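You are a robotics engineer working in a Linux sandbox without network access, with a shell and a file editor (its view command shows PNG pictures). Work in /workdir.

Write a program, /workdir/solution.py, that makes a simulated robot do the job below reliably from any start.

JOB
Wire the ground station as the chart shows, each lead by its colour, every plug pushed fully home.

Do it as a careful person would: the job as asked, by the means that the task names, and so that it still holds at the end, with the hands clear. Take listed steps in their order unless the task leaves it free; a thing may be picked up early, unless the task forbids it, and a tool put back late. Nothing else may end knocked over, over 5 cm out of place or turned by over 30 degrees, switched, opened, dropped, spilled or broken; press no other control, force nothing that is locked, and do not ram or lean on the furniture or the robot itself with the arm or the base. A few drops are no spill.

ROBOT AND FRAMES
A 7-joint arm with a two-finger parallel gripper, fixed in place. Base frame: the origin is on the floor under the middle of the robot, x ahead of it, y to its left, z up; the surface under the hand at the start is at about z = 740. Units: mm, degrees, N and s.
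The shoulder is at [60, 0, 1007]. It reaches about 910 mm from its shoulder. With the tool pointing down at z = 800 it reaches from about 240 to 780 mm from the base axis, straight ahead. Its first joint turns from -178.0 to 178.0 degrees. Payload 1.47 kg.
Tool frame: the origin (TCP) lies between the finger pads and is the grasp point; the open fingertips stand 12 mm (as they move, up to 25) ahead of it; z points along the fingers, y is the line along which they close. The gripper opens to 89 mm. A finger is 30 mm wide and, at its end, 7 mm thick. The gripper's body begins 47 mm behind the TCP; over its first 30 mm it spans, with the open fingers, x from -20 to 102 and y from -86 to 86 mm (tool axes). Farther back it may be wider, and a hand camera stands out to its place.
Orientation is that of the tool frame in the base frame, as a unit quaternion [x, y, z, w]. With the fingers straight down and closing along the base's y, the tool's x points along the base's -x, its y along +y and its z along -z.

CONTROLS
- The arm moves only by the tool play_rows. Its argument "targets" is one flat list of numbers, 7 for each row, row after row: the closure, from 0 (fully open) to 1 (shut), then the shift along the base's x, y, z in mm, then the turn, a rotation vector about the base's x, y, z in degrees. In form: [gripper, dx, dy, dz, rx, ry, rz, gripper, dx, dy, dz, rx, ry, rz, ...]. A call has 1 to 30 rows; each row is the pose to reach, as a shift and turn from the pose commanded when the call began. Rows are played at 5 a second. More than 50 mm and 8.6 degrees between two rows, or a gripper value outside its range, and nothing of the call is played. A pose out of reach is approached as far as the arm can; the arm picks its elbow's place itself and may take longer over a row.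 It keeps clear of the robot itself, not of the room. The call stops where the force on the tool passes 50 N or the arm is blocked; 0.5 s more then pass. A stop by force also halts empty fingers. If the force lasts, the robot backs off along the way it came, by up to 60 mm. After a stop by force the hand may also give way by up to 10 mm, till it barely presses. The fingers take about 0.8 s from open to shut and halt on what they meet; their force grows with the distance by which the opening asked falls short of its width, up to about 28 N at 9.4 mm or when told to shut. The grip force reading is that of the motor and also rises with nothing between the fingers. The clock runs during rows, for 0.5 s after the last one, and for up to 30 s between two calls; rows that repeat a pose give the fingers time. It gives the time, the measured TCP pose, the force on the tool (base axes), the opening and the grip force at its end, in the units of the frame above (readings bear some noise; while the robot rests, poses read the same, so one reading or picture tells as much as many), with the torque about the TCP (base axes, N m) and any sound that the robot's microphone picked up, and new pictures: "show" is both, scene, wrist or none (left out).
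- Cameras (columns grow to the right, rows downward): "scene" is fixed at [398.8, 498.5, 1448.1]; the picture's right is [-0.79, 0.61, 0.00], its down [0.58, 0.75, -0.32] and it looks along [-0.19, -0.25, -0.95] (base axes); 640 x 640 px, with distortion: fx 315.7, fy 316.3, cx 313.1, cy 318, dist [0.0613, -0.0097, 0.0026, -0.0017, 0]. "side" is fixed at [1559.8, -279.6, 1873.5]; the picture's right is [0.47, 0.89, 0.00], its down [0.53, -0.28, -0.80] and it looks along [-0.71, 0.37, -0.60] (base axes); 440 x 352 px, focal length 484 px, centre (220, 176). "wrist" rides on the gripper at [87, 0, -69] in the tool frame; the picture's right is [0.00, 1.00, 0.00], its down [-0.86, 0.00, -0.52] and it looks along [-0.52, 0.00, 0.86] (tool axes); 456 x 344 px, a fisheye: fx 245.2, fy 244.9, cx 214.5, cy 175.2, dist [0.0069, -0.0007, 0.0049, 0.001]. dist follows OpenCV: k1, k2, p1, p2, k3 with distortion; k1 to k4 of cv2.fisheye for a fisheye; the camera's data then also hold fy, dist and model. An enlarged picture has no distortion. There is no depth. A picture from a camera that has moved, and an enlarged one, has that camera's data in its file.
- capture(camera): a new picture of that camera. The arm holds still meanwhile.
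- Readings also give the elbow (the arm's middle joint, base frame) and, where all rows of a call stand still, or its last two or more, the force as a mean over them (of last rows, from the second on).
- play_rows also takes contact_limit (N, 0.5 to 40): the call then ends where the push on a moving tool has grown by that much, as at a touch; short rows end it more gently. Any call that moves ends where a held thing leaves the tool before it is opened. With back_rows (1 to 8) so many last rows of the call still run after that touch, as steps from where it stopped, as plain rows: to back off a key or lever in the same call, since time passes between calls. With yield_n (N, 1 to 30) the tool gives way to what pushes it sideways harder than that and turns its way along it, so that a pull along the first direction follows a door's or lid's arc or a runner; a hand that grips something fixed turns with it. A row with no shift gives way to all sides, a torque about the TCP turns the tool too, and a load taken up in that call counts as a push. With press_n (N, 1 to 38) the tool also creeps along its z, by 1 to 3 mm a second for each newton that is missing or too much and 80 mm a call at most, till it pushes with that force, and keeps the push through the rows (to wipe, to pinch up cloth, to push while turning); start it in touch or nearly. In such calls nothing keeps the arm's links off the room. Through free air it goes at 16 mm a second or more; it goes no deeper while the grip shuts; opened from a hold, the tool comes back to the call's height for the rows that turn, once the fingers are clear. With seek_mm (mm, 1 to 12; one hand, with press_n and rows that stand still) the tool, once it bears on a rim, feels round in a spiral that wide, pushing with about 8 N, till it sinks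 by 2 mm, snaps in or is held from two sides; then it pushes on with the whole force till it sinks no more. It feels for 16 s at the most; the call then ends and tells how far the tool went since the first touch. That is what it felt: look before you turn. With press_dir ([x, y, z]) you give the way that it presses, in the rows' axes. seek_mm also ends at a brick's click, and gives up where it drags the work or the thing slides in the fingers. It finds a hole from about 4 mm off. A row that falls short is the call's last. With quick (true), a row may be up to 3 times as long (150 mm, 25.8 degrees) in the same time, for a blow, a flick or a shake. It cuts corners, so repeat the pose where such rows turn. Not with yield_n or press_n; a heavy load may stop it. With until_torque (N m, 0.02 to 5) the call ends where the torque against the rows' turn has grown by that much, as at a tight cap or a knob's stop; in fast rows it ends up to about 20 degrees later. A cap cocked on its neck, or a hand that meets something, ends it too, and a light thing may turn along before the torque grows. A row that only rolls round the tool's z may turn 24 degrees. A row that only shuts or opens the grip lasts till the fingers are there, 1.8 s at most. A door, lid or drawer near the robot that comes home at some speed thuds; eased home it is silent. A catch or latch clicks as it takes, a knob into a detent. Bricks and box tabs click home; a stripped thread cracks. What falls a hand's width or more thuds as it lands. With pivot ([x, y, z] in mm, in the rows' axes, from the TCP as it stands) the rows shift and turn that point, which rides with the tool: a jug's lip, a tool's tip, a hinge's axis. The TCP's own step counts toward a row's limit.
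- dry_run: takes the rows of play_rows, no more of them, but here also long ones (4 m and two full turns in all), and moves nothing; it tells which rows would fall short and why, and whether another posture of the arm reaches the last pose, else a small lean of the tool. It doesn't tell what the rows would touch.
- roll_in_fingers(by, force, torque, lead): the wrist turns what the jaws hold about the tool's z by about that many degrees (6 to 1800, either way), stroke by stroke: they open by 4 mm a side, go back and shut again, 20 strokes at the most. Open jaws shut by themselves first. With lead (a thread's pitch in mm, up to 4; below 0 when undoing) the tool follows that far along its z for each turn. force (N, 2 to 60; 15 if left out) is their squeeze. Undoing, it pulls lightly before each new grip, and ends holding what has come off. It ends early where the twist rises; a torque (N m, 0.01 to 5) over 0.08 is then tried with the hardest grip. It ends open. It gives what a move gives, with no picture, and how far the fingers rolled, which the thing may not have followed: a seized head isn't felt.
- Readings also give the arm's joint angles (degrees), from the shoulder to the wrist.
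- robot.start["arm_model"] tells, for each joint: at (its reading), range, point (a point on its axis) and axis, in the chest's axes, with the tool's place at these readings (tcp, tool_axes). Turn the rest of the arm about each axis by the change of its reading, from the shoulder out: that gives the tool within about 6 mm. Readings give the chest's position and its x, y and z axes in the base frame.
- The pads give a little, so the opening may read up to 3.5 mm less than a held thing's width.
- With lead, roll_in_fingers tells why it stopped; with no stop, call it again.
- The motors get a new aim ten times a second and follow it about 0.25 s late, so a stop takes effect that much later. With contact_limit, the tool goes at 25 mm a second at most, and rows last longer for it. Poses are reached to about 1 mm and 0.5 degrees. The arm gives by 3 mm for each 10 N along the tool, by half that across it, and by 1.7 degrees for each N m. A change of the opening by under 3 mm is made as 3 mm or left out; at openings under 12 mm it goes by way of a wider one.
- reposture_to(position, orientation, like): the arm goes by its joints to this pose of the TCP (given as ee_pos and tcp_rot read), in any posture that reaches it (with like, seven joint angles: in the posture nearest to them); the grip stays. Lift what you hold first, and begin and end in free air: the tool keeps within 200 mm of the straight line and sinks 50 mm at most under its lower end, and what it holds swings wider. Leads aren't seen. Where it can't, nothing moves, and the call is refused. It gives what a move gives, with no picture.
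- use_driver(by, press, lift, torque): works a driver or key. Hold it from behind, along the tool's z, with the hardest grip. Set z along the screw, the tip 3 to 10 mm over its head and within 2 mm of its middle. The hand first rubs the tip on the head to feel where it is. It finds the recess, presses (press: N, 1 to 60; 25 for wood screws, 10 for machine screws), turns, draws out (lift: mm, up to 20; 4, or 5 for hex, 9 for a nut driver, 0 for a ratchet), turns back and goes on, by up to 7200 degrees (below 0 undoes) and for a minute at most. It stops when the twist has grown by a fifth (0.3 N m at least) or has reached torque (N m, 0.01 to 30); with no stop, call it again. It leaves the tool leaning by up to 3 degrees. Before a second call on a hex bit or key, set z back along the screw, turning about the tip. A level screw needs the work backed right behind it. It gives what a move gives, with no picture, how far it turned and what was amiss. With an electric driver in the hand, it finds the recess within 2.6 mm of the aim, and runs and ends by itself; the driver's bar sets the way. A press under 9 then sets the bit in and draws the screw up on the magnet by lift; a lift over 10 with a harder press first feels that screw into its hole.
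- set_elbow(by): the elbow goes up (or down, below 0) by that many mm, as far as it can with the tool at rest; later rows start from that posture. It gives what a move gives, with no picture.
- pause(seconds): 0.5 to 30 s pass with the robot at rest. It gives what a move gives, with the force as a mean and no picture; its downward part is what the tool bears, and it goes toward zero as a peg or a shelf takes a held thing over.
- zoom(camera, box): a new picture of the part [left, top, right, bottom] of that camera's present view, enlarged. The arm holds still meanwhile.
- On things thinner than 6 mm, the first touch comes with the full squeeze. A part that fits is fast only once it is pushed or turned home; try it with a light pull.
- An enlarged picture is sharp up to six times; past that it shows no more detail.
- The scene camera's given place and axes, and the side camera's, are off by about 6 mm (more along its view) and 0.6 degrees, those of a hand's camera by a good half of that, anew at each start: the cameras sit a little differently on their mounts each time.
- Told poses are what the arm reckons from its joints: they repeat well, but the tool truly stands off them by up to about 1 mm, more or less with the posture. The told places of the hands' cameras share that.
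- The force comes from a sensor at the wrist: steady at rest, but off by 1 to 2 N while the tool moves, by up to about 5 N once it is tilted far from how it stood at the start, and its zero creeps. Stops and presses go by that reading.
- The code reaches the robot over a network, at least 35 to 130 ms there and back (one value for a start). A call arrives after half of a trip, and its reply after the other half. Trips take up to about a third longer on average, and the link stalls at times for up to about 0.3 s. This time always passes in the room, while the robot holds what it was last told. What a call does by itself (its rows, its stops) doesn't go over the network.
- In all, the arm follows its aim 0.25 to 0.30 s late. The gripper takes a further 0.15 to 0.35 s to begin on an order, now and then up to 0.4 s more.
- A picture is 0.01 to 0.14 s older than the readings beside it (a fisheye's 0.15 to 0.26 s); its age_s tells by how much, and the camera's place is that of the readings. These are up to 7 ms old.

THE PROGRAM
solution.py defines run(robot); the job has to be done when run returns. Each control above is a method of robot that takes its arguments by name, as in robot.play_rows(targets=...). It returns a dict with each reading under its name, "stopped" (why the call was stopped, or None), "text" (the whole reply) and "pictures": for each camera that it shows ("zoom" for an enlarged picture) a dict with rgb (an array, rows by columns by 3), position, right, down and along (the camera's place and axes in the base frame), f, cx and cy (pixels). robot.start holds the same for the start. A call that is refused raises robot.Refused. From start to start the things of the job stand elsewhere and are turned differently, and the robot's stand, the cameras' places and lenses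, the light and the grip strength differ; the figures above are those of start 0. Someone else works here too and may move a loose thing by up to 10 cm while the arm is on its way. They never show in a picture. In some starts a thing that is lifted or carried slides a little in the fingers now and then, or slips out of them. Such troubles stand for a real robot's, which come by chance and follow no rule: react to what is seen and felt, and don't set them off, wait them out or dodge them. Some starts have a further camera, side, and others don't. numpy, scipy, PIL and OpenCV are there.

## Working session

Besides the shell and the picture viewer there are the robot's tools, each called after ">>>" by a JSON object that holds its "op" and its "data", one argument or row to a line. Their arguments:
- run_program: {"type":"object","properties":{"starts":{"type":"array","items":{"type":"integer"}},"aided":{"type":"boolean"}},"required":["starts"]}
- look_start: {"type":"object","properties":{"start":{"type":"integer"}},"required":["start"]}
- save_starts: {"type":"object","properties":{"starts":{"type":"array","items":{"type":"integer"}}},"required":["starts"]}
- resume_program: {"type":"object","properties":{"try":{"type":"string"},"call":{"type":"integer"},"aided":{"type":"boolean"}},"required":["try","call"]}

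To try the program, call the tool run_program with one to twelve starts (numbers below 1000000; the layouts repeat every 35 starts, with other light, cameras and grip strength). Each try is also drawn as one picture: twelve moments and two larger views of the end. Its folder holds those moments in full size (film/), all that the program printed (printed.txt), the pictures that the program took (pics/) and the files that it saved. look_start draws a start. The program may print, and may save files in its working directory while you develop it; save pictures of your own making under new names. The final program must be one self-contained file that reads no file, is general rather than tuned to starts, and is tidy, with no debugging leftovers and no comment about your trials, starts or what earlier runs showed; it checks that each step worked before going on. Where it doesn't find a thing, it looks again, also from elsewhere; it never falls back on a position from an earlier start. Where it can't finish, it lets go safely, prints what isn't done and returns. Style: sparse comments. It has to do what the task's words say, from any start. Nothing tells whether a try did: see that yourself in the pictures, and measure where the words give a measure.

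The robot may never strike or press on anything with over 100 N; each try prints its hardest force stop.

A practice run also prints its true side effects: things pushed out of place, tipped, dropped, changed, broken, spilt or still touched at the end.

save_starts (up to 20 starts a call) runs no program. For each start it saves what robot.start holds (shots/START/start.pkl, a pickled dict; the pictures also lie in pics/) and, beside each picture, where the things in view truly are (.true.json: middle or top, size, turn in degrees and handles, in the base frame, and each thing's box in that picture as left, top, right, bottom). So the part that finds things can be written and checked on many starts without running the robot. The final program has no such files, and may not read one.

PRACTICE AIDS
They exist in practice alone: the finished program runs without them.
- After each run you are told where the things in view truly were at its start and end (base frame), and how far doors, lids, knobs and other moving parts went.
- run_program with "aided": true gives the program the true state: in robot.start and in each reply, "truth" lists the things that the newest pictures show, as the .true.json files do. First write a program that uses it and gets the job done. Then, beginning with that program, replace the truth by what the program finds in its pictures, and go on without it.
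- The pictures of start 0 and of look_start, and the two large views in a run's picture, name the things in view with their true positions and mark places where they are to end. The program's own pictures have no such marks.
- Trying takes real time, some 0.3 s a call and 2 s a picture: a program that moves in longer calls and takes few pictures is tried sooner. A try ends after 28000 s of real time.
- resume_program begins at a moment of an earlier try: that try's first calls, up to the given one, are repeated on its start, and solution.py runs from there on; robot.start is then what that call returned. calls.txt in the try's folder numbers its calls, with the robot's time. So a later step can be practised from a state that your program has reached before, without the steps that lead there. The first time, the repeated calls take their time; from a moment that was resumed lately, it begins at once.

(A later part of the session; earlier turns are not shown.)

```bash
cd /workdir && cat src/60_grasp.py src/62_tug.py src/65_order.py
```

```text
TILTS = (10, 19, 28, 37, 47)
TIP, FINGER_HALF, TABLE_GAP = finger_tip(13.0), 15.0, 1.0
HOVER = 65.0


def in_hand(colour, x, z, tilt, y=0.0):
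    """A held plug in the tool frame: it is level when the hand leans back by tilt."""
    return Plug(colour, np.array([x, y, z]), tool_axes(0, tilt).T)


def nominal_hold(colour, tilt):
    """The hold that leaves the front of the body free of the fingers."""
    held = in_hand(colour, -FINGER_HALF, TIP, tilt)
    ahead = 2 * FINGER_HALF * held.axes[0, 0] - PLUG_HALF[0] + 4.5
    return replace(held, centre=held.centre + held.axes @ [ahead, 0, PLUG_HALF[2] - TABLE_GAP])


def seat_pose(station, socket, held):
    """The tool's pose at which the held plug is home."""
    R = turn(UP, station.facing) @ held.axes.T
    return station.socket(socket) - PLUG_HALF[0] * station.inward - R @ held.centre, R


def fits(station, socket, held, margin):
    """Whether the hand stays off the devices while it pushes this plug home."""
    p, R = seat_pose(station, socket, held)
    hand = hand_points(READY_OPENING)
    room = station.distance(p + hand @ R.T)
    return room.min() > min(margin, 2.5) and room[hand[:, 2] < -20].min() > margin


class Style(NamedTuple):
    """How the fingers take a plug: leaning back, leaning sideways, askew, shifted along it, and above cables on the table."""
    tilt: float
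    roll: float
    skew: float
    shift: float
    rise: float

    @property
    def askew(self):
        return min(abs(self.skew), 180 - abs(self.skew))

    @property
    def rough(self):
        """Whether it only serves to move the plug to a better place."""
        return abs(self.roll) > 8 or abs(self.skew) > 24 or self.shift != 0 or self.rise > 0 and self.tilt > 28

    @property
    def cost(self):
        return self.tilt / 30 + (self.roll / 9) ** 2 / 2 + (self.askew / 14) ** 2 / 2 + abs(self.shift) / 20 + self.rise / 3


STYLES = [style for style in itertools.starmap(Style, itertools.product(
    (0, *TILTS), (0, 8, -8, 14, -14, 20, -20, 26, -26), (0, 12, -12, 24, -24, 36, -36, 180), (0, 12, 22, -8, -17), (0, 4)))
    if not (style.rise and style.roll)]


class Grasp:
    """A way to take a lying plug. Its turn against the fingers, if any, goes as they shut."""

    def __init__(self, plug, style, width=2 * PLUG_HALF[1]):
        self.plug, self.style, self.cost = plug, style, np.inf
        held = nominal_hold(plug.colour, style.tilt)
        self.R = tool_axes(plug.heading + style.skew, style.tilt, style.roll)
        slope, askew = np.tan(np.radians(style.tilt)), np.radians(style.askew)
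        front = 2 * FINGER_HALF * held.axes[0, 0]
        self.span = PLUG_HALF[0] - 4.5 - front + np.array([-12 * slope, min(12 / (slope + 0.01), front)])
        self.opening = width / np.cos(askew) + np.ptp(self.span) * np.tan(askew) + 6.5 + abs(style.roll) / 12
        self.middle = plug.centre + (self.span.mean() + style.shift) * plug.axes[:, 0]
        self.up = self.R @ held.axes[:, 2]
        p = self.middle - self.R @ (held.centre + self.span.mean() * held.axes[:, 0])
        hand = hand_points(self.opening) @ self.R.T
        lift = (TABLE + TABLE_GAP + style.rise - p[2] - hand[:, 2].min()) / self.up[2]
        self.p = p + lift * self.up
        self.hand, self.hover = self.p + hand, self.p + HOVER * self.up
        self.sink = (self.opening / 2 - PLUG_HALF[1]) * np.tan(np.radians(abs(style.roll))) + TABLE_GAP * bool(style.roll)
        backward = np.diag([-1, -1, 1]) if style.skew == 180 else np.eye(3)
        middle = held.centre + held.axes @ [self.span.mean(), 0, self.sink - lift]
        self.held = Plug(plug.colour, middle - (self.span.mean() + style.shift) * held.axes @ backward[0], held.axes @ backward)

    def bite(self):
        """The area of the plug's side that a finger covers, in square millimetres."""
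        side = sheet(self.held.centre, *self.held.axes.T[::2], np.arange(-12.5, 13), np.arange(-5, 5.5))
        return ((np.abs(side[..., 0]) < FINGER_HALF) & (side[..., 2] < TIP)).sum()

    def clutter(self):
        """The area of other leads that would get under the fingers or between them, in square centimetres."""
        plug, half = self.plug, np.ptp(self.span) / 2 + 1
        others = plug.view.others(plug.colour)
        ground = lying(plug.colour, *self.middle[:2], plug.heading + self.style.skew)
        across = np.arange(-self.opening / 2 - 7, self.opening / 2 + 7.5)
        seen = [plug.view.sample(others, ground.patch(np.arange(-half, half), across, height)) for height in (-4, 4)]
        area = (np.mean(seen, 0) * (1 + ramp(np.abs(across), 12, 8))[:, None]).sum() / 100
        on_top = plug.view.sample(others, plug.patch(np.arange(-28, 20), (-1, 0, 1), 5)).mean(0).sum()
        return area * (ramp(on_top, 0, 2.5).clip(0.2) if self.style.rise else 1)

    def strikes(self, points):
        """Whether any of the points would get under the fingers or between them."""
        x, y, z = ((points - self.p - np.multiply.outer([0, 6], self.up)[:, None]) @ self.R).T
        return ((np.abs(x) < FINGER_HALF + 1) & (np.abs(y) < self.opening / 2 + 7.5) & (z < TIP)).any()

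    def room(self, station):
        return station.distance(self.hand + np.multiply.outer([0, 20, 45], self.up)[:, None]).min()


def suited_tilts(station, socket):
    return [tilt for tilt in TILTS if fits(station, socket, nominal_hold("", tilt), 6)] or TILTS[-1:]


def plan_grasp(arm, plug, socket, neighbours, failed=()):
    """The best way to take a plug, or None. Its cost is what it takes over and above the plainest way."""
    station, best = arm.planner.station, None
    suited = suited_tilts(station, socket)
    tops = np.reshape([point for other in neighbours for point in other.top()], (-1, 3))
    costs = [style.cost - suited[0] / 30 + 4 * (style.rough or style.tilt not in suited)
             + 3 * sum(np.abs(np.subtract(style, other)) @ [1, 1, 1, 1, 4] < 15 for other in failed) for style in STYLES]
    for cost, style in sorted(zip(costs, STYLES)):
        if best and cost >= best.cost:
            break
        grasp = Grasp(plug, style)
        bite = grasp.bite()
        room = grasp.room(station) if bite > 15 else 0
        if room < 3:
            continue
        cost += ramp(room, 8, 3) + 3 * ramp(bite, 50, 15) + 4 * min(grasp.clutter(), 2.5) + 7 * grasp.strikes(tops)
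        if best and cost >= best.cost:
            continue
        strains = [arm.planner.postures(p, grasp.R, 4)[1] for p in (grasp.p, grasp.hover)]
        if all(map(len, strains)):
            grasp.cost = cost + max(s[0] for s in strains) / 3
            best = min(best or grasp, grasp, key=lambda g: g.cost)
    return best


def hold_marks(view, held, pin_radius, roll):
    """Picture rows of a held plug's front, the foot of its pin, its back and the end of its sleeve."""
    body = view.project(held.centre + BODY @ (held.axes @ turn([1, 0, 0], roll)).T)[:, 1]
    half = PLUG_HALF[0]
    points = np.array([[half, 0, pin_radius], [-half, 0, 4.2], [-half - SLEEVE, 0, 2.5]])
    pin, collar, tail = view.project(held.centre + points @ held.axes.T)[:, 1]
    return np.array([body.min(), max(pin, body.min()), min(collar, body.max()), tail])


def seen_marks(view, expected):
    """The same rows as the picture shows them, NaN where it doesn't."""
    along, across = np.arange(45, -50, -0.05), np.arange(-9, 9.1, 0.25)
    grid = expected.patch(along, across)
    image, rows = view.sample(view.colours[expected.colour], grid), view.project(grid[len(across) // 2])[:, 1]
    middle = np.average(across, weights=image[:, np.abs(along) < 14].sum(1) + 1e-6)
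    profiles = ndimage.median_filter([image.sum(0) / 16, image[np.abs(across - middle) < 1.1].mean(0)], (1, 9)) > 0.5
    runs = [[s[0] for s in ndimage.find_objects(ndimage.label(profile)[0])] for profile in profiles]
    body = max(runs[1], key=lambda run: run.stop - run.start, default=None)
    if body is None or body.stop - body.start < 300 or body.stop == len(along):
        return np.full(4, np.nan)
    front = [rows[run.start] for run in runs[0] if body.start - 300 < run.start <= body.start + 20 < run.stop]
    tail = [rows[run.start] for run in runs[1] if 60 < run.start - body.stop < 320 and run.stop - run.start > 40]
    return np.array([(front + [np.nan])[0], rows[body.start], rows[body.stop], (tail + [np.nan])[0]])


def measure_hold(arm, expected, socket):
    """The held plug in the tool frame, as the hand's camera shows it; None if the fingers don't hold it well."""
    if not 2 * PLUG_HALF[1] - 0.7 < arm.opening < PLUG_DIAGONAL + 0.3:
        return None
    roll = np.degrees(np.arcsin(min(arm.opening / PLUG_DIAGONAL, 1))) - 45
    frame = expected.centre + corners((-34, -14, -8), (28, 14, 8)) @ expected.axes.T
    view = arm.in_tool_frame(arm.look(arm.p + frame @ arm.R.T))
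    seen, radius = seen_marks(view, expected), 1.4 if is_av(socket) else 2.35
    valid, scale = np.isfinite(seen), view.scale(expected.centre)
    if valid.sum() < 2:
        return None

    def pose(x):
        return Plug(expected.colour, expected.centre + expected.axes @ [x[0], 0, x[1]], expected.axes @ turn([0, -1, 0], x[2]))

    def misses(x):
        return (hold_marks(view, pose(x), radius, roll) - seen)[valid] * scale

    x = least_squares(lambda x: np.r_[misses(x) / 0.22, x / [3, 1, 3]], np.zeros(3), loss="soft_l1",
                      bounds=([-25, -12, -40], [25, 12, 40])).x
    trace("hold", x, misses(x), "raw", misses(np.zeros(3)))
    keep("hold", expected=expected, x=x, socket=socket)
    return pose(x) if np.abs(misses(x)).max() < 1.5 else None
def awkwardness(station, view, others, plug):
    """How hard it would be to take a plug that lay so."""
    x, y, _ = station.local(plug.centre)
    crowd = view.sample(others, plug.patch(np.arange(-36, 32, 2), np.arange(-26, 27, 2), -4)).sum() / 25
    far = max(np.linalg.norm(plug.centre[:2]) - 690, 330 - np.linalg.norm(plug.centre[:2]), 0)
    return 1.5 * crowd + 9 * ramp(y, -90, -35) + 9 * ramp(y, -195, -230) + 9 * ramp(abs(x - 70), 380, 440) + far / 30


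def snared(station, pairs, plug, margin):
    """Whether a plug's way leads over a finished lead so far off that the two, once linked, would be drawn taut."""
    own, x = np.mean([SOCKETS[s][2] for s in pairs[plug.colour]]), station.local(plug.centre)[0]
    loops = [[SOCKETS[s][2] for s in pair] for pair in pairs.values() if station.filled.issuperset(pair)]
    legs = [leg for loop in loops if abs(own - np.mean(loop)) > TAUT for leg in loop]
    return any(min(x, own) - margin < leg < max(x, own) + margin for leg in legs)


def trace_cable(overview, colour, start):
    """Points 5 mm apart along a lead, from a place on it to its far end, by the cheapest way through its colour."""
    station = overview.station
    own, coloured = (cv2.blur(image, (3, 3))[::2, ::2] for image in (overview.colours[colour], overview.coloured))
    places = sheet([0, 0, 3], [1, 0, 0], [0, 1, 0], *map(np.arange, *FIELD))[::2, ::2].reshape(-1, 3)
    index, toll = np.arange(own.size).reshape(own.shape), 1 / (0.08 + np.minimum(3 * own, 1) + 0.25 * coloured).ravel()
    first = np.linalg.norm(places - station.local(start), axis=1).argmin()

    def spread_from_first(a, b, toll):
        tolls = np.linalg.norm(places[a] - places[b], axis=1) * (toll[a] + toll[b]) / 2
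        return sparse.csgraph.dijkstra(sparse.csr_matrix((tolls, (a, b)), (own.size, own.size)), directed=False,
                                       indices=first, return_predecessors=True, limit=3 * LEAD_LENGTH)

    _, before = spread_from_first(np.r_[index[:, :-1].flat, index[:-1].flat, index[:-1, :-1].flat, index[:-1, 1:].flat],
                                  np.r_[index[:, 1:].flat, index[1:].flat, index[1:, 1:].flat, index[1:, :-1].flat], toll)
    lengths, _ = spread_from_first(np.flatnonzero(before >= 0), before[before >= 0], np.ones(own.size))
    on_lead = (own.ravel() > 0.4) & (lengths < LEAD_LENGTH + 70) & (places[:, 1] > TABLE_EDGE) & (places[:, 1] < -8)
    way = [np.argmax(np.where(on_lead, lengths, -1)) if on_lead.any() else first]
    while way[-1] != first:
        way.append(before[way[-1]])
    way = ndimage.gaussian_filter1d(places[way[::-1]], 3, axis=0, mode="nearest")
    run = np.r_[0, np.linalg.norm(np.diff(way, axis=0), axis=1).cumsum()]
    return station.base(np.transpose([np.interp(np.arange(0, run[-1] + 1, 5), run, x) for x in way.T]))


def cable_of(plug):
    """Points 5 mm apart from a plug's middle along its cable."""
    neck = plug.centre - np.outer(np.arange(0, 26, 5), plug.axes[:, 0]) - 4 * UP
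    return np.vstack([neck[:-1], trace_cable(plug.view, plug.colour, neck[-1])[:70]])


def dragged(chain, shift):
    """Where the joints of a chain end up when its first one is moved."""
    chain, links = chain.copy(), np.linalg.norm(np.diff(chain, axis=0), axis=1)
    for _ in range(8):
        chain[0] += shift / 8
        for k, link in enumerate(links):
            chain[k + 1] = chain[k] + link * unit(chain[k + 1] - chain[k])
    return chain


def cable_grasp(arm, spot, shift):
    """Upright fingers round a cable, if they have room there and where the shift takes them; else None."""
    options = []
    for skew in (0, 180):
        grasp = Grasp(spot, Style(0, 0, skew, 4.5, 0), width=6.5)
        room = arm.planner.station.distance(grasp.hand + np.multiply.outer([0, 0.5, 1], shift)[:, None]).min()
        strains = [arm.planner.postures(p, grasp.R, 4)[1] for p in (grasp.hover, grasp.p + shift)] if room > 4 else [[]]
        if all(map(len, strains)):
            grasp.cost = max(s[0] for s in strains) / 3
            options.append(grasp)
    return min(options, key=lambda grasp: grasp.cost, default=None)


def plan_tug(arm, plug, anchor, pairs, failed=()):
    """A grasp on a plug's cable and the shift that draws the plug to a better place, or None."""
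    station, view, cable = arm.planner.station, plug.view, cable_of(plug)
    others, options = view.others(plug.colour), []
    for k in range(9, len(cable) - 4, 2):
        back = heading_of(cable[k + 3] - cable[k - 3])
        spot = lying(plug.colour, *cable[k][:2], back + 180, view)
        crowd = view.sample(others, spot.patch(np.arange(-18, 19), np.arange(-15, 16), -4)).sum() / 100
        if crowd > 0.8 or station.local(spot.centre)[1] < TABLE_EDGE + 8:
            continue
        cost = 5 * crowd + k / 25 + 4 * sum(np.linalg.norm(spot.centre - place) < 25 for place in failed)
        chain = cable[np.linspace(k, 0, k // 11 + 2).round().astype(int)]
        for angle, length in itertools.product((0, 25, -25, 50, -50, 75, -75), range(40, 221, 20)):
            shift = length * level(back + angle)
            end = cable[k] + shift
            if not TABLE_EDGE + 20 < station.local(end)[1] < -65:
                continue
            if anchor is not None and np.linalg.norm(end - anchor) > max(LEAD_LENGTH - 20 - 5 * k, np.linalg.norm(cable[k] - anchor)):
                continue
            *_, before, last = dragged(chain, shift)
            swept = view.sample(others, sheet(cable[k], level(back + angle), UP, np.arange(length + 15), [0])).sum()
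            after = lying(plug.colour, *last[:2], heading_of(last - before))
            prospect = awkwardness(station, view, others, after) + 10 * snared(station, pairs, after, 25)
            options.append((cost + prospect + swept / 10 + length / 120 + (angle / 70) ** 2, spot, shift, after))
    for cost, spot, shift, after in sorted(options, key=lambda o: o[0])[:300]:
        grasp = cable_grasp(arm, spot, shift)
        if grasp:
            grasp.cost += cost
            grasp.after = after
            return grasp, shift


def centred(spot, view):
    """A spot on a cable, set right by a closer view; None if the cable isn't there."""
    options = [lying(spot.colour, *(spot.centre + side * spot.axes[:, 1])[:2], spot.heading + swing, view)
               for side in np.arange(-12, 12.5) for swing in range(-24, 25, 4)]
    fills = [view.sample(view.colours[spot.colour], o.patch(np.arange(-18, 19, 3), (-2, -1, 0, 1, 2), -4)).mean() for o in options]
    return options[np.argmax(fills)] if max(fills) > 0.4 else None
@dataclass
class End:
    """One end of a lead, seen from above in the station's frame: its socket, its middle, and where its pin points."""
    socket: int
    place: np.ndarray = None
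    way: np.ndarray = None

    @property
    def loose(self):
        return self.place is not None

    @property
    def tail(self):
        """Where the cable leaves the plug, and in which direction."""
        place, way = (self.place, self.way) if self.loose else ([SOCKETS[self.socket][2], -PLUG_HALF[0]], [0, 1])
        return place - np.multiply(way, PLUG_HALF[0] + SLEEVE), np.negative(way)


class Lay:
    """How a lead lies, or is expected to lie."""

    def __init__(self, *ends):
        self.ends = ends
        self.plugged = [end.socket for end in ends if not end.loose]
        self.middle = np.mean([SOCKETS[end.socket][2] for end in ends])
        (a, out), (b, back) = (end.tail for end in ends)
        t = np.linspace(0, 1, 45)[:, None]
        curves = [(1 - t) ** 3 * a + 3 * t * (1 - t) * ((1 - t) * (a + bow * out) + t * (b + bow * back)) + t ** 3 * b
                  for bow in range(40, 300, 15)]
        self.curve = min(curves, key=lambda c: abs(np.linalg.norm(np.diff(c, axis=0), axis=1).sum() - LEAD_LENGTH))

    @cached_property
    def sequels(self):
        """For each loose end, how the lead will lie once that end is plugged in and has dragged the other along."""
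        lays = {}
        for end, other in (self.ends, self.ends[::-1]):
            if end.loose:
                seated = End(end.socket)
                if other.loose:
                    pull = max(np.linalg.norm(seated.tail[0] - other.place) - LEAD_LENGTH + 23, 0)
                    toward = unit((end.place + seated.tail[0] - [0, 80]) / 2 - other.place)
                    other = replace(other, place=other.place + pull * toward)
                lays[end.socket] = end, Lay(seated, other)
        return lays

    def own_trouble(self, socket):
        """Trouble in store when one end is plugged in: it lies close to a device, or the lead is left slack."""
        end, after = self.sequels[socket]
        x, y = end.place
        slack = sum(max(LEAD_LENGTH - 40 - np.linalg.norm(e.place - after.ends[0].tail[0]), 0) for e in after.ends if e.loose)
        return (-240 < x < 460) * (4 * ramp(y, -55, -30) + 5 * ramp(y, -30, -15)) + (slack / 70) ** 2

    @cache
    def trouble_from(self, other, socket):
        """Trouble that another lead makes: its plugs stand over this end, or its cable lies on it or may be caught."""
        end, _ = self.sequels[socket]
        gap = np.linalg.norm(other.curve - end.place + 3 * end.way, axis=1).min()
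        if not other.plugged:
            return 2 * ramp(gap, 22, 10) * bool(self.plugged)
        over = max(ramp(abs(end.place[0] - SOCKETS[s][2]), 65, 35) for s in other.plugged) * ramp(end.place[1], -90, -60)
        moving = self.curve[np.linalg.norm(self.curve - end.place, axis=1) < (330 if self.plugged else 220)]
        caught = distance.cdist(moving, other.curve).min() < 9
        apart = abs(self.middle - other.middle)
        hooked = 0.4 + bool(self.plugged) * (4 * ramp(apart, 130, 400) + 3 * (apart > TAUT))
        half_done = len(other.plugged) == 1
        return 9 * over + 4 * ramp(gap, 45, 12) + caught * (hooked + 2 * half_done) + 0.5 * half_done


def advance(lays, lay, socket):
    return tuple(lay.sequels[socket][1] if other is lay else other for other in lays)


def step_trouble(lays, lay, socket):
    return lay.own_trouble(socket) + sum(lay.trouble_from(other, socket) for other in lays if other is not lay)


def trouble_ahead(lays, known):
    """The least trouble with which all leads can be plugged in from here on."""
    key = tuple(tuple(lay.plugged) for lay in lays)
    if key not in known:
        known[key] = min((step_trouble(lays, lay, socket) + trouble_ahead(advance(lays, lay, socket), known)
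                          for lay in lays for socket in lay.sequels), default=0)
    return known[key]
```

```bash
cd /workdir && cat debug.py ed.py rs.py tmp/t25.py tmp/t28.py tmp/t29.py; ls runs | tail -30
```

```text
import pickle as _pk, time as _time
_LOG = []
_ARM = [None]
_OUT = open('trace.txt', 'w')
def _plain(x):
    return round(float(x), 2) if isinstance(x, (float, np.floating)) else tuple(map(_plain, x)) if isinstance(x, tuple) else x
def _say(*a):
    print(*map(_plain, a), file=_OUT, flush=True)
def trace(*a):
    _say('.', *a)
def keep(tag, **kw):
    kw = {k: ({a: b for a, b in vars(v).items() if a in ('centre', 'axes', 'colour', 'place')} if isinstance(v, (View, Plug)) else v) for k, v in kw.items()}
    _LOG.append((tag, kw))
def _state():
    s = _ARM[0].planner.station
    return s and (*s.origin[:2], s.facing, set(s.filled))
class _Spy:
    def __init__(s, r): s._r = r; s.start = r.start; s.Refused = r.Refused; s.n = 0; s.clock = 0
    def __getattr__(s, name):
        f = getattr(s._r, name)
        def call(**kw):
            try: rep = f(**kw)
            except s._r.Refused as e:
                _say('   refused', name, str(e)[:80], np.round(kw.get('position', [])), np.round(kw.get('like', []))); raise
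            s.n += 1; s.clock = rep.get('clock', s.clock)
            st = _ARM[0].planner.station
            where = rep.get('ee_pos') and (st.local(np.array(rep['ee_pos'])).round(1) if st else rep['ee_pos'])
            if name == 'reposture_to': _say('   #%d %.0fs rp' % (s.n, s.clock), where, np.round(rep['joint angles']).astype(int), 'dq %.0f' % np.abs(np.array(rep['joint angles']) - kw['like']).max(), np.round(kw['like']) if np.abs(np.array(rep['joint angles']) - kw['like']).max() > 12 else '', rep['stopped'] or '', rep.get('heard', ''))
            if name == 'play_rows': _say('   #%d %.0fs rows' % (s.n, s.clock), where, rep.get('mean force', rep['wrist_force']), rep['opening'], np.round(rep['joint angles']).astype(int), (rep['stopped'] or '').replace('the force on the tool ','').replace('changed by as much as was asked','touch').split(';')[0][:60], rep.get('heard', ''))
            if rep.get('heard') and 'snap' not in rep['heard']: _say('. HEARD', s.n, rep['heard'])
            if name == 'dry_run' and 'short' in rep['text']: _say('   dry', rep['text'][:200].replace('\n', ' '))
            if name in ('capture', 'zoom'):
                a = _ARM[0]
                _say('   #%d pic' % s.n)
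                (s.n < 25 or len(a.planner.station.filled) == 10 or name == 'zoom' and a.p[2] < 990) and keep('pic', n=s.n, pic=list(rep['pictures'].values())[0], p=a.p, R=a.R, fix=a.fix, opening=a.opening, station=_state())
            return rep
        return call
_init = Arm.__init__
def _spy_init(self, robot):
    _ARM[0] = self; _init(self, robot)
Arm.__init__ = _spy_init
_survey = Job.survey
def _spy_survey(self):
    plugs = _survey(self)
    trace('survey #%d' % self.arm.robot.n, sorted(self.station.filled), len(plugs))
    keep('survey', n=self.arm.robot.n, pics=[v.picture for v in self.views[:2]], fix=self.arm.fix, station=_state(), plugs=[(p.colour, p.centre, p.heading) for p in plugs])
    return plugs
Job.survey = _spy_survey
_run = run
def run(robot):
    t = _time.time(); c = _time.process_time()
    np.set_printoptions(precision=1, suppress=True, linewidth=200)
    spy = _Spy(robot)
    try: _run(spy)
    finally:
        _pk.dump(_LOG, open('log.pkl', 'wb'))
        _say('. real %.0f s, cpu %.0f s, sim %.0f s' % (_time.time() - t, _time.process_time() - c, spy.clock))
def sub(path, old, new):
    s=open(path).read(); assert s.count(old)==1,(path,old,s.count(old)); open(path,'w').write(s.replace(old,new))
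def between(path, a, b, new):
    s=open(path).read(); assert s.count(a)==1,(path,a,s.count(a)); i=s.index(a); j=s.index(b,i+1) if b else len(s); open(path,'w').write(s[:i]+new+s[j:])
import sys,re,glob
# one line per round
for run in sys.argv[1:]:
    out=[];cur=None
    for l in open(run+'/trace.txt'):
        if not l.startswith('.'): continue
        l=l[2:].strip()
        if l.startswith('survey'): n=l.split()[1]
        if l.startswith('=== next'): cur=[n,l[9:]]; out.append(cur); continue
        if cur is None: continue
        if l.startswith('option'): continue
        if l.startswith('close'):
            m=re.search(r"\(\((.*?)\), ([\d.]+), 'clutter', ([\d.]+)",l); cur.append('(%s) c%s/%s'%(m.group(1).replace(' ',''),m.group(2),m.group(3)) if m else 'nograsp')
        elif l.startswith('tug plan'): cur.append('notug' if 'None' in l else 'tug'+re.sub(r'array|\s|\.\d','',l[8:]))
        elif l.startswith('tug ended'): cur.append('TUG'+('!' if 'stopped' in l else ''))
        elif l.startswith('touch'): cur.append('t'+l[6:])
        elif l.startswith('opening'): cur.append('o'+l[8:])
        elif l.startswith('tried'): cur.append('IN' if l.split()[7]!='0' else 'x')
        elif l.startswith('lay down'): cur.append('laid'+re.sub(r'\s+',',',re.sub(r'\.\d*','',l[12:])))
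        elif l.startswith('TROUBLE'): cur.append('!'+l[8:].replace('the ','')[:28])
        elif l.startswith(('CAUGHT','reseat','NOT AT','missing','no way',"hover p",'real')): cur.append(l[:34] if l[0] in 'rC' else l[:9])
    print('==',run,len(out))
    for c in out:
        if c[-1]!='IN' or 'x' in c or len(c)>7: print(' '.join(c))
import glob,re,numpy as np,sys
np.set_printoptions(precision=1,suppress=True,linewidth=200)
for run in sorted(glob.glob(sys.argv[1])):
    out=[];sock=None;ins=[]
    for l in open(run+'/trace.txt'):
        if l.startswith('. === next'): sock=int(l.split()[-1])
        if l.startswith('. tried'):
            w=l.split(); left=float(w[5]); ok=w[8]!='0'
            out.append(('%d:%.1f'%(sock,left)) if ok else 'x%.1f'%(left-(14 if sock in(1,5,7,9) else 10)))
        if l.startswith('. inspect'): ins.append(l.split()[-1])
    print(run[5:],' '.join(out[:22]),'|',' '.join(ins[-10:]))
import glob,re,numpy as np,sys
for run in sorted(glob.glob(sys.argv[1])):
    seq=[]
    for l in open(run+'/trace.txt'):
        if l.startswith('. === next'): sock=int(l.split()[-1]); seq=[]
        if l.startswith('. push'):
            w=l.replace('[',' ').replace(']',' ').split(); seq.append((float(w[3]),float(w[5])))
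        if l.startswith('. reseat'): seq=[]
        if l.startswith('. tried'):
            w=l.split(); pin=14 if sock in(1,5,7,9) else 10
            if w[8]=='0' and not (run.endswith('29')): print(run[5:],sock,w[2:4],' '.join('%.1f/%.0f'%(a-pin,-f) for a,f in seq))
            seq=[]
import glob,re,numpy as np,sys
n=0;tops=[]
for run in sorted(glob.glob(sys.argv[1])):
    seq=[]
    for l in open(run+'/trace.txt'):
        if l.startswith('. === next'): sock=int(l.split()[-1]); seq=[]
        if l.startswith('. push'):
            w=l.replace('[',' ').replace(']',' ').split(); seq.append((float(w[3]),-float(w[5]),np.linalg.norm(list(map(float,w[4:7])))))
        if l.startswith('. reseat'): seq=[]
        if l.startswith('. tried'):
            w=l.split(); pin=14 if sock in(1,5,7,9) else 10
            if w[8]!='0':
                n+=1; touch=-99; bad=False
                for a,f,m in seq[:-1]:
                    if f>2: touch=max(touch,a)
                    if m>9 and not a<max(pin-4,touch-0.7): bad=True
                s=run[5:]+' %d '%sock+' '.join('%.1f/%.0f'%(a-pin,f) for a,f,m in seq)
                if bad: print(s)
                tops.append((max(m for a,f,m in seq),s))
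            seq=[]
print(n)
for t,s in sorted(tops)[::-1][:8]: print(round(t),s)
016_start22
016_start5
016_start6
016_start9
017_start10
017_start11
017_start12
017_start13
017_start14
017_start16
018_start17
018_start19
018_start20
018_start21
018_start23
018_start24
018_start26
018_start28
019_start15
019_start27
019_start28
019_start29
019_start30
019_start31
019_start32
019_start33
020_start10
020_start17
020_start29
021_start15
```

```bash
cd /workdir && python3 tmp/t28.py 'runs/01[6-9]*' | cut -c1-170 | head -40; echo; python3 tmp/t29.py 'runs/01[6-9]*' | cut -c1-200; echo; python3 tmp/t25.py 'runs/019*' | cut -c1-260
```

```text
016_start22 9 ['0', '0'] -0.6/0 -0.7/4 -0.8/6 -0.8/9
016_start22 6 ['0', '0'] -0.9/-1 -1.0/3 -1.3/6 -2.1/9
016_start5 1 ['0', '0'] -1.5/0 -1.3/3 -1.4/8 -1.4/10
017_start10 2 ['0', '0'] -1.0/-2 -1.1/2 -1.3/8 -2.4/10
017_start10 2 ['0', '1.8'] 0.3/-1 0.3/3 -0.4/5 -1.4/8 -2.5/11
017_start10 2 ['0', '-1.8'] 0.2/2 -0.2/5 -1.1/6 -1.4/10
017_start10 2 ['1.8', '0'] -0.5/-2 -0.5/1 -0.7/5 -1.6/9
017_start10 2 ['-1.8', '0'] 0.7/-1 0.3/2 -0.4/5 -1.3/6 -2.3/9
017_start11 9 ['0', '0'] -1.9/0 -1.9/4 -1.9/7 -2.2/12
017_start13 6 ['0', '0'] -0.6/1 -1.0/5 -1.6/6 -1.9/9
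017_start13 6 ['0', '1.8'] -0.8/1 -0.9/3 -1.6/6 -2.1/9
017_start13 6 ['0', '-1.8'] 0.6/1 0.7/3 0.5/9
017_start14 9 ['0', '0'] -1.6/0 -1.6/4 -1.7/7 -1.9/9
017_start16 9 ['0', '0'] -1.5/0 -1.3/2 -1.2/5 -1.3/8
018_start17 4 ['0', '0'] -0.2/0 -0.6/2 -1.8/6 -2.4/8
018_start21 8 ['0', '0'] -2.3/0 -2.4/3 -2.5/6 -2.7/11 -2.8/16 -2.9/20 -3.2/24 -3.5/29 -3.8/34 -4.0/37 -12.8/27 -13.0/31 -13.2/36 -16.6/37
019_start30 6 ['0', '0'] 0.0/-0 -0.4/4 -1.3/6 -1.8/8
019_start30 6 ['0', '1.8'] -0.4/0 -0.7/4 -1.6/6 -1.9/9
019_start30 6 ['0', '-1.8'] -0.2/1 -0.5/5 -1.6/7
019_start30 6 ['1.8', '0'] -0.8/-0 -0.4/3 -1.3/6 -1.8/10
019_start30 6 ['-1.8', '0'] -0.4/1 -0.5/3 -1.6/6 -2.1/10
019_start31 9 ['0', '0'] -0.3/0 -0.5/4 -0.7/6 -1.3/7 -1.4/10
019_start31 9 ['0', '1.8'] 0.3/0 0.2/3 0.2/5 0.0/8 0.0/10
019_start31 9 ['0', '-1.8'] -0.5/0 -0.6/3 -0.6/5 -0.6/9
019_start31 9 ['1.8', '0'] 0.1/0 0.0/3 -0.1/5 0.1/8 0.0/10
019_start31 3 ['0', '0'] -1.2/-0 -0.5/2 -1.3/6 -2.3/8

016_start22 6 -1.5/-1 -1.5/1 -1.9/6 -2.5/9 -3.6/13 -4.5/17 -5.1/22 -5.9/27 -8.6/27
016_start9 2 -2.4/-1 -2.5/2 -3.3/9 -4.6/13 -5.1/16 -8.9/16
290
34 016_start6 9 -3.9/-1 -4.1/5 -4.7/9 -7.5/9 -8.1/12 -8.9/18 -9.4/23 -9.9/27 -10.3/31 -15.5/28
31 017_start16 9 -1.8/0 -1.8/4 -4.4/4 -4.9/6 -7.5/6 -7.9/11 -8.5/14 -9.2/17 -9.5/21 -10.1/23 -11.2/26 -11.4/29 -17.1/25
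29 017_start11 9 -4.9/2 -5.4/6 -6.3/10 -8.1/12 -8.2/18 -8.3/24 -8.8/28 -16.1/19
28 016_start22 6 -1.5/-1 -1.5/1 -1.9/6 -2.5/9 -3.6/13 -4.5/17 -5.1/22 -5.9/27 -8.6/27
27 016_start22 9 -2.9/1 -3.4/5 -5.0/7 -7.4/8 -7.5/12 -8.0/17 -8.6/20 -8.8/23 -9.6/25 -14.1/25
26 019_start31 9 -3.7/2 -3.8/5 -5.0/7 -7.7/8 -8.5/11 -9.2/15 -9.9/18 -10.4/21 -10.6/24 -14.4/23
26 018_start26 9 -4.1/2 -5.7/6 -8.6/5 -9.3/9 -10.0/13 -10.7/16 -11.5/20 -11.7/24 -15.7/21
25 016_start2 9 -3.5/-0 -3.7/4 -4.8/7 -8.1/7 -8.5/11 -9.5/16 -10.2/20 -10.7/23 -14.7/22

019_start15 8:0.7 4:1.7 9:0.0 7:0.6 1:-0.1 5:0.0 2:0.3 6:0.2 3:0.3 0:-0.6 | -0.4 -0.4 -0.2 -0.1 -0.5 -0.8 -0.5 -0.3 0.9 0.3
019_start27 8:0.3 4:-0.9 9:-0.6 7:0.7 6:0.7 2:0.5 5:-0.1 1:0.0 0:-0.6 3:-0.2 | -0.5 -1.0 -0.8 -0.4 -0.7 -0.7 -1.9 -1.3 1.6 -1.3
019_start28 1:0.3 5:0.8 0:0.9 9:0.1 3:1.4 7:0.8 6:0.8 4:-0.1 2:0.8 8:-0.2 | 0.6 0.1 0.2 0.4 0.1 0.9 0.3 0.2 0.8 -0.6
019_start29 1:2.1 5:1.8 8:1.8 4:2.1 x-2.3 x-2.4 9:1.7 7:1.9 0:3.3 x-1.6 x-2.0 x-2.1 x-1.9 x-1.8 x-2.4 x-1.6 x-2.3 x-2.0 3:1.9 x-2.5 x-2.1 x2.2 | 4.5 3.0 2.4 2.6 2.3 2.3 2.3 1.9 2.4 2.4
019_start30 0:0.9 9:1.0 7:1.8 5:0.9 1:1.9 4:0.8 3:1.1 x-1.8 x-1.9 x-1.6 x-1.8 x-2.1 6:1.3 2:1.2 8:1.3 | 0.1 0.4 0.2 0.4 0.4 0.6 0.7 0.7 0.8 1.9
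019_start31 1:0.7 5:2.2 0:2.2 x-1.4 x0.0 x-0.6 x0.0 9:-0.4 7:1.5 x-2.3 3:1.2 6:1.9 2:1.1 4:2.3 8:0.9 | -1.1 -0.9 -1.0 -0.7 -0.9 0.9 -0.2 -0.9 -0.5 -0.4
019_start32 9:0.8 7:0.1 1:0.5 5:0.9 0:1.4 3:1.0 4:1.0 8:0.3 6:-0.4 2:0.3 | 0.2 -0.0 0.4 -0.5 -0.5 0.6 -0.3 -0.2 0.2 -0.8
019_start33 9:1.8 7:1.1 0:0.0 3:0.5 4:0.9 8:0.9 2:0.4 6:1.7 1:-0.1 5:0.1 | -0.0 -0.7 -0.0 -0.0 -0.3 -0.7 0.3 -0.1 0.4 0.8
```

```bash
cd /workdir && grep -n -A14 "tried" runs/019_start29/trace.txt | grep -E "push|tried" | head -30; grep -B14 -m3 "tried" runs/019_start28/trace.txt | cut -c1-170
```

```text
76:. tried 0 0 left 2.1 force 16 1 [ 1.3 -2.  -0.1]
136:. tried 0 0 left 1.8 force 19 1 [ 1.  -1.4  0.3]
192:. tried 0 0 left 1.8 force 11 1 [ 0.4 -0.8  0.7]
285:. tried 0 0 left 2.1 force 16 1 [ 0.7 -0.9  0.2]
337:. tried 0 0 left 7.7 force 9 0 [ 0.4 -7.7 -0.6]
343-. push left 9.9 [ 0.2 -0.5  0.6] [ 0.1 -9.9  0.3]
345-. push left 9.9 [-0.8 -3.1 -0.1] [-0.  -9.9  0.2]
347-. push left 9.1 [-1.2 -5.3  0.5] [ 0.2 -9.1  0.3]
349-. push left 8.5 [-1.5 -7.2  1.3] [-0.  -8.5  0.5]
351-. push left 7.6 [ -2.1 -10.    2.2] [ 0.1 -7.6  0.7]
352:. tried 0 1.8 left 7.6 force 10 0 [ 0.1 -7.6  0.7]
420:. tried 0 0 left 1.7 force 9 1 [ 0.4 -1.3 -0.4]
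481:. tried 0 0 left 1.9 force 21 1 [ 1.1 -1.9 -0.7]
541:. tried 0 0 left 3.3 force 10 1 [ 0.5 -2.1 -0.9]
595:. tried 0 0 left 8.4 force 10 0 [ 0.7 -8.4 -0.4]
601-. push left 10.3 [ 1.5  2.2 -3.1] [  0.9 -10.3  -0. ]
603-. push left 10.8 [ 1.6 -2.4 -3. ] [  0.6 -10.8   0.4]
605-. push left 9.8 [ 0.8 -4.4 -2.2] [ 0.6 -9.8  0.2]
607-. push left 8.9 [ 0.1 -7.4 -0.7] [ 1.  -8.9 -0. ]
609-. push left 8.0 [-0.4 -9.5  0.1] [ 0.9 -8.   0.2]
610:. tried 0 1.8 left 8.0 force 10 0 [ 0.9 -8.   0.2]
672:. tried 0 0 left 7.9 force 11 0 [ 0.8 -7.9 -0.6]
678-. push left 11.3 [-0.1 -0.4 -0.6] [  0.6 -11.3   1.3]
680-. push left 10.6 [ 1.1 -1.9 -3. ] [  0.7 -10.6  -0.1]
682-. push left 9.9 [ 1.1 -4.6 -3. ] [ 0.9 -9.9  0.2]
684-. push left 8.8 [ 0.4 -7.6 -0.4] [ 0.8 -8.8  0.1]
686-. push left 8.1 [ -0.3 -10.    0.6] [ 0.9 -8.1 -0.1]
687:. tried 0 1.8 left 8.1 force 10 0 [ 0.9 -8.1 -0.1]
748:. tried 0 0 left 8.2 force 9 0 [ 0.6 -8.2 -1.4]
754-. push left 11.8 [-0.1 -0.7  0.3] [ -0.3 -11.8   2.1]
. push left 10.7 [-0.4 -0.7 -0.3] [ -0.4 -10.7  -0.4]
   #51 78s rows [-130.3  -34.2   62.1] [-0.82, -5.07, 0.71] 13.2 [ 85  17   9 129  -7  25   8]  
. push left 10.3 [-0.9 -5.3  0.6] [ -0.3 -10.3  -0.2]
   #52 79s rows [-130.5  -31.4   62.1] [-0.66, -5.03, 0.97] 13.2 [ 85  17   9 128  -7  25   8]  
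. push left 7.5 [-0.7 -5.3  0.9] [-0.5 -7.5 -0.2]
   #53 80s rows [-130.5  -30.1   62.4] [-0.48, -9.7, 3.13] 13.2 [ 85  18   9 128  -7  26   8]  
. push left 6.2 [ -0.6 -10.    3.1] [-0.5 -6.2  0.1]
   #54 82s rows [-130.4  -29.3   62.6] [-0.78, -13.45, 5.3] 12.7 [ 85  18   9 128  -7  26   8]  
. push left 5.4 [ -0.9 -13.7   5.2] [-0.4 -5.4  0.3]
   #55 83s rows [-130.4  -28.2   62.5] [-0.42, -18.51, 7.49] 12.7 [ 85  18   9 127  -7  26   8]  
. push left 4.3 [ -0.5 -18.8   7.4] [-0.4 -4.3  0.2]
   #56 85s rows [-130.3  -24.2   62.3] [-0.34, -16.7, 5.92] 12.7 [ 85  19   9 126  -7  27   8]  snap
. push left 0.3 [ -0.4 -17.    5.9] [-0.3 -0.3  0. ]
   #57 86s rows [-130.4  -24.1   62.3] [0.08, -17.7, 6.49] 12.7 [ 85  19   9 126  -7  27   9]  
. tried 0 0 left 0.3 force 19 1 [-0.4 -0.2  0. ]
--
. push left 10.7 [-0.2  0.6 -0.3] [ -0.6 -10.7  -0.3]
   #95 146s rows [123.5 -33.1  62.1] [-1.46, -3.93, 1.66] 12.7 [ 50  25  16 118  -4  29 -24]  
. push left 10.4 [-1.3 -4.3  1.8] [ -0.5 -10.4  -0.1]
   #96 148s rows [123.4 -30.6  62. ] [-1.96, -5.01, 1.63] 12.7 [ 50  25  15 117  -4  29 -23]  
. push left 7.9 [-1.8 -5.4  1.7] [-0.6 -7.9 -0.2]
   #97 149s rows [123.4 -29.   62.2] [-2.01, -8.11, 3.0] 12.7 [ 50  25  15 117  -4  30 -23]  
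. push left 6.3 [-1.9 -8.5  3.1] [-0.6 -6.3 -0. ]
   #98 151s rows [123.5 -28.   62.2] [-2.09, -12.04, 4.31] 12.7 [ 51  26  15 116  -4  30 -23]  
. push left 5.3 [ -1.9 -12.4   4.4] [-0.5 -5.3 -0. ]
   #99 152s rows [123.4 -27.   62.4] [-2.93, -16.81, 5.93] 12.7 [ 51  26  15 116  -4  31 -23]  
. push left 4.3 [ -2.8 -17.2   6. ] [-0.6 -4.3  0.2]
   #100 153s rows [123.3 -23.5  62.1] [-2.66, -15.07, 5.65] 12.7 [ 51  26  15 115  -4  31 -22]  snap
. push left 0.8 [ -2.5 -15.5   5.7] [-0.7 -0.8 -0.1]
   #101 155s rows [123.4 -23.   62. ] [-3.01, -16.98, 6.6] 12.7 [ 51  26  15 115  -4  31 -22]  
. tried 0 0 left 0.8 force 19 1 [-0.6 -0.3 -0.2]
--
. push left 9.7 [-0.5 -1.2 -1.4] [-0.  -9.7 -0.6]
   #143 223s rows [-180.3  -39.2   64.6] [-0.25, -3.6, -1.95] 12.7 [-59 -16 157 143 -11  -5  22]  
. push left 9.7 [-0.2 -4.1 -2.1] [-0.3 -9.7 -1. ]
   #144 225s rows [-180.4  -37.5   64.4] [0.2, -3.66, -2.65] 13.2 [-59 -16 158 142 -11  -5  21]  
. push left 8.0 [ 0.2 -4.1 -2.8] [-0.4 -8.  -1.2]
   #145 226s rows [-180.3  -36.6   64.5] [0.79, -6.39, -1.07] 13.2 [-59 -16 158 142 -11  -4  21]  
. push left 7.1 [ 0.8 -6.9 -1.2] [-0.3 -7.1 -1.1]
   #146 228s rows [-180.5  -35.    64.3] [-0.14, -10.36, 2.24] 12.7 [-60 -16 159 142 -10  -4  21]  
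. push left 5.5 [ -0.1 -10.8   2.1] [-0.5 -5.5 -1.3]
   #147 229s rows [-180.4  -34.4   64.4] [0.4, -14.32, 2.77] 12.7 [-61 -16 159 142 -10  -4  21]  
. push left 4.9 [  0.4 -14.8   2.6] [-0.4 -4.9 -1.2]
   #148 230s rows [-180.3  -30.4   64.6] [0.29, -12.82, 1.66] 12.7 [-62 -17 160 141 -10  -3  21]  snap
. push left 0.9 [  0.3 -13.3   1.5] [-0.3 -0.9 -1. ]
   #149 232s rows [-180.3  -29.9   64.6] [-0.56, -13.36, 2.04] 12.7 [-62 -17 161 141 -10  -3  21]  
. tried 0 0 left 0.9 force 14 1 [-0.3 -0.4 -1. ]
```

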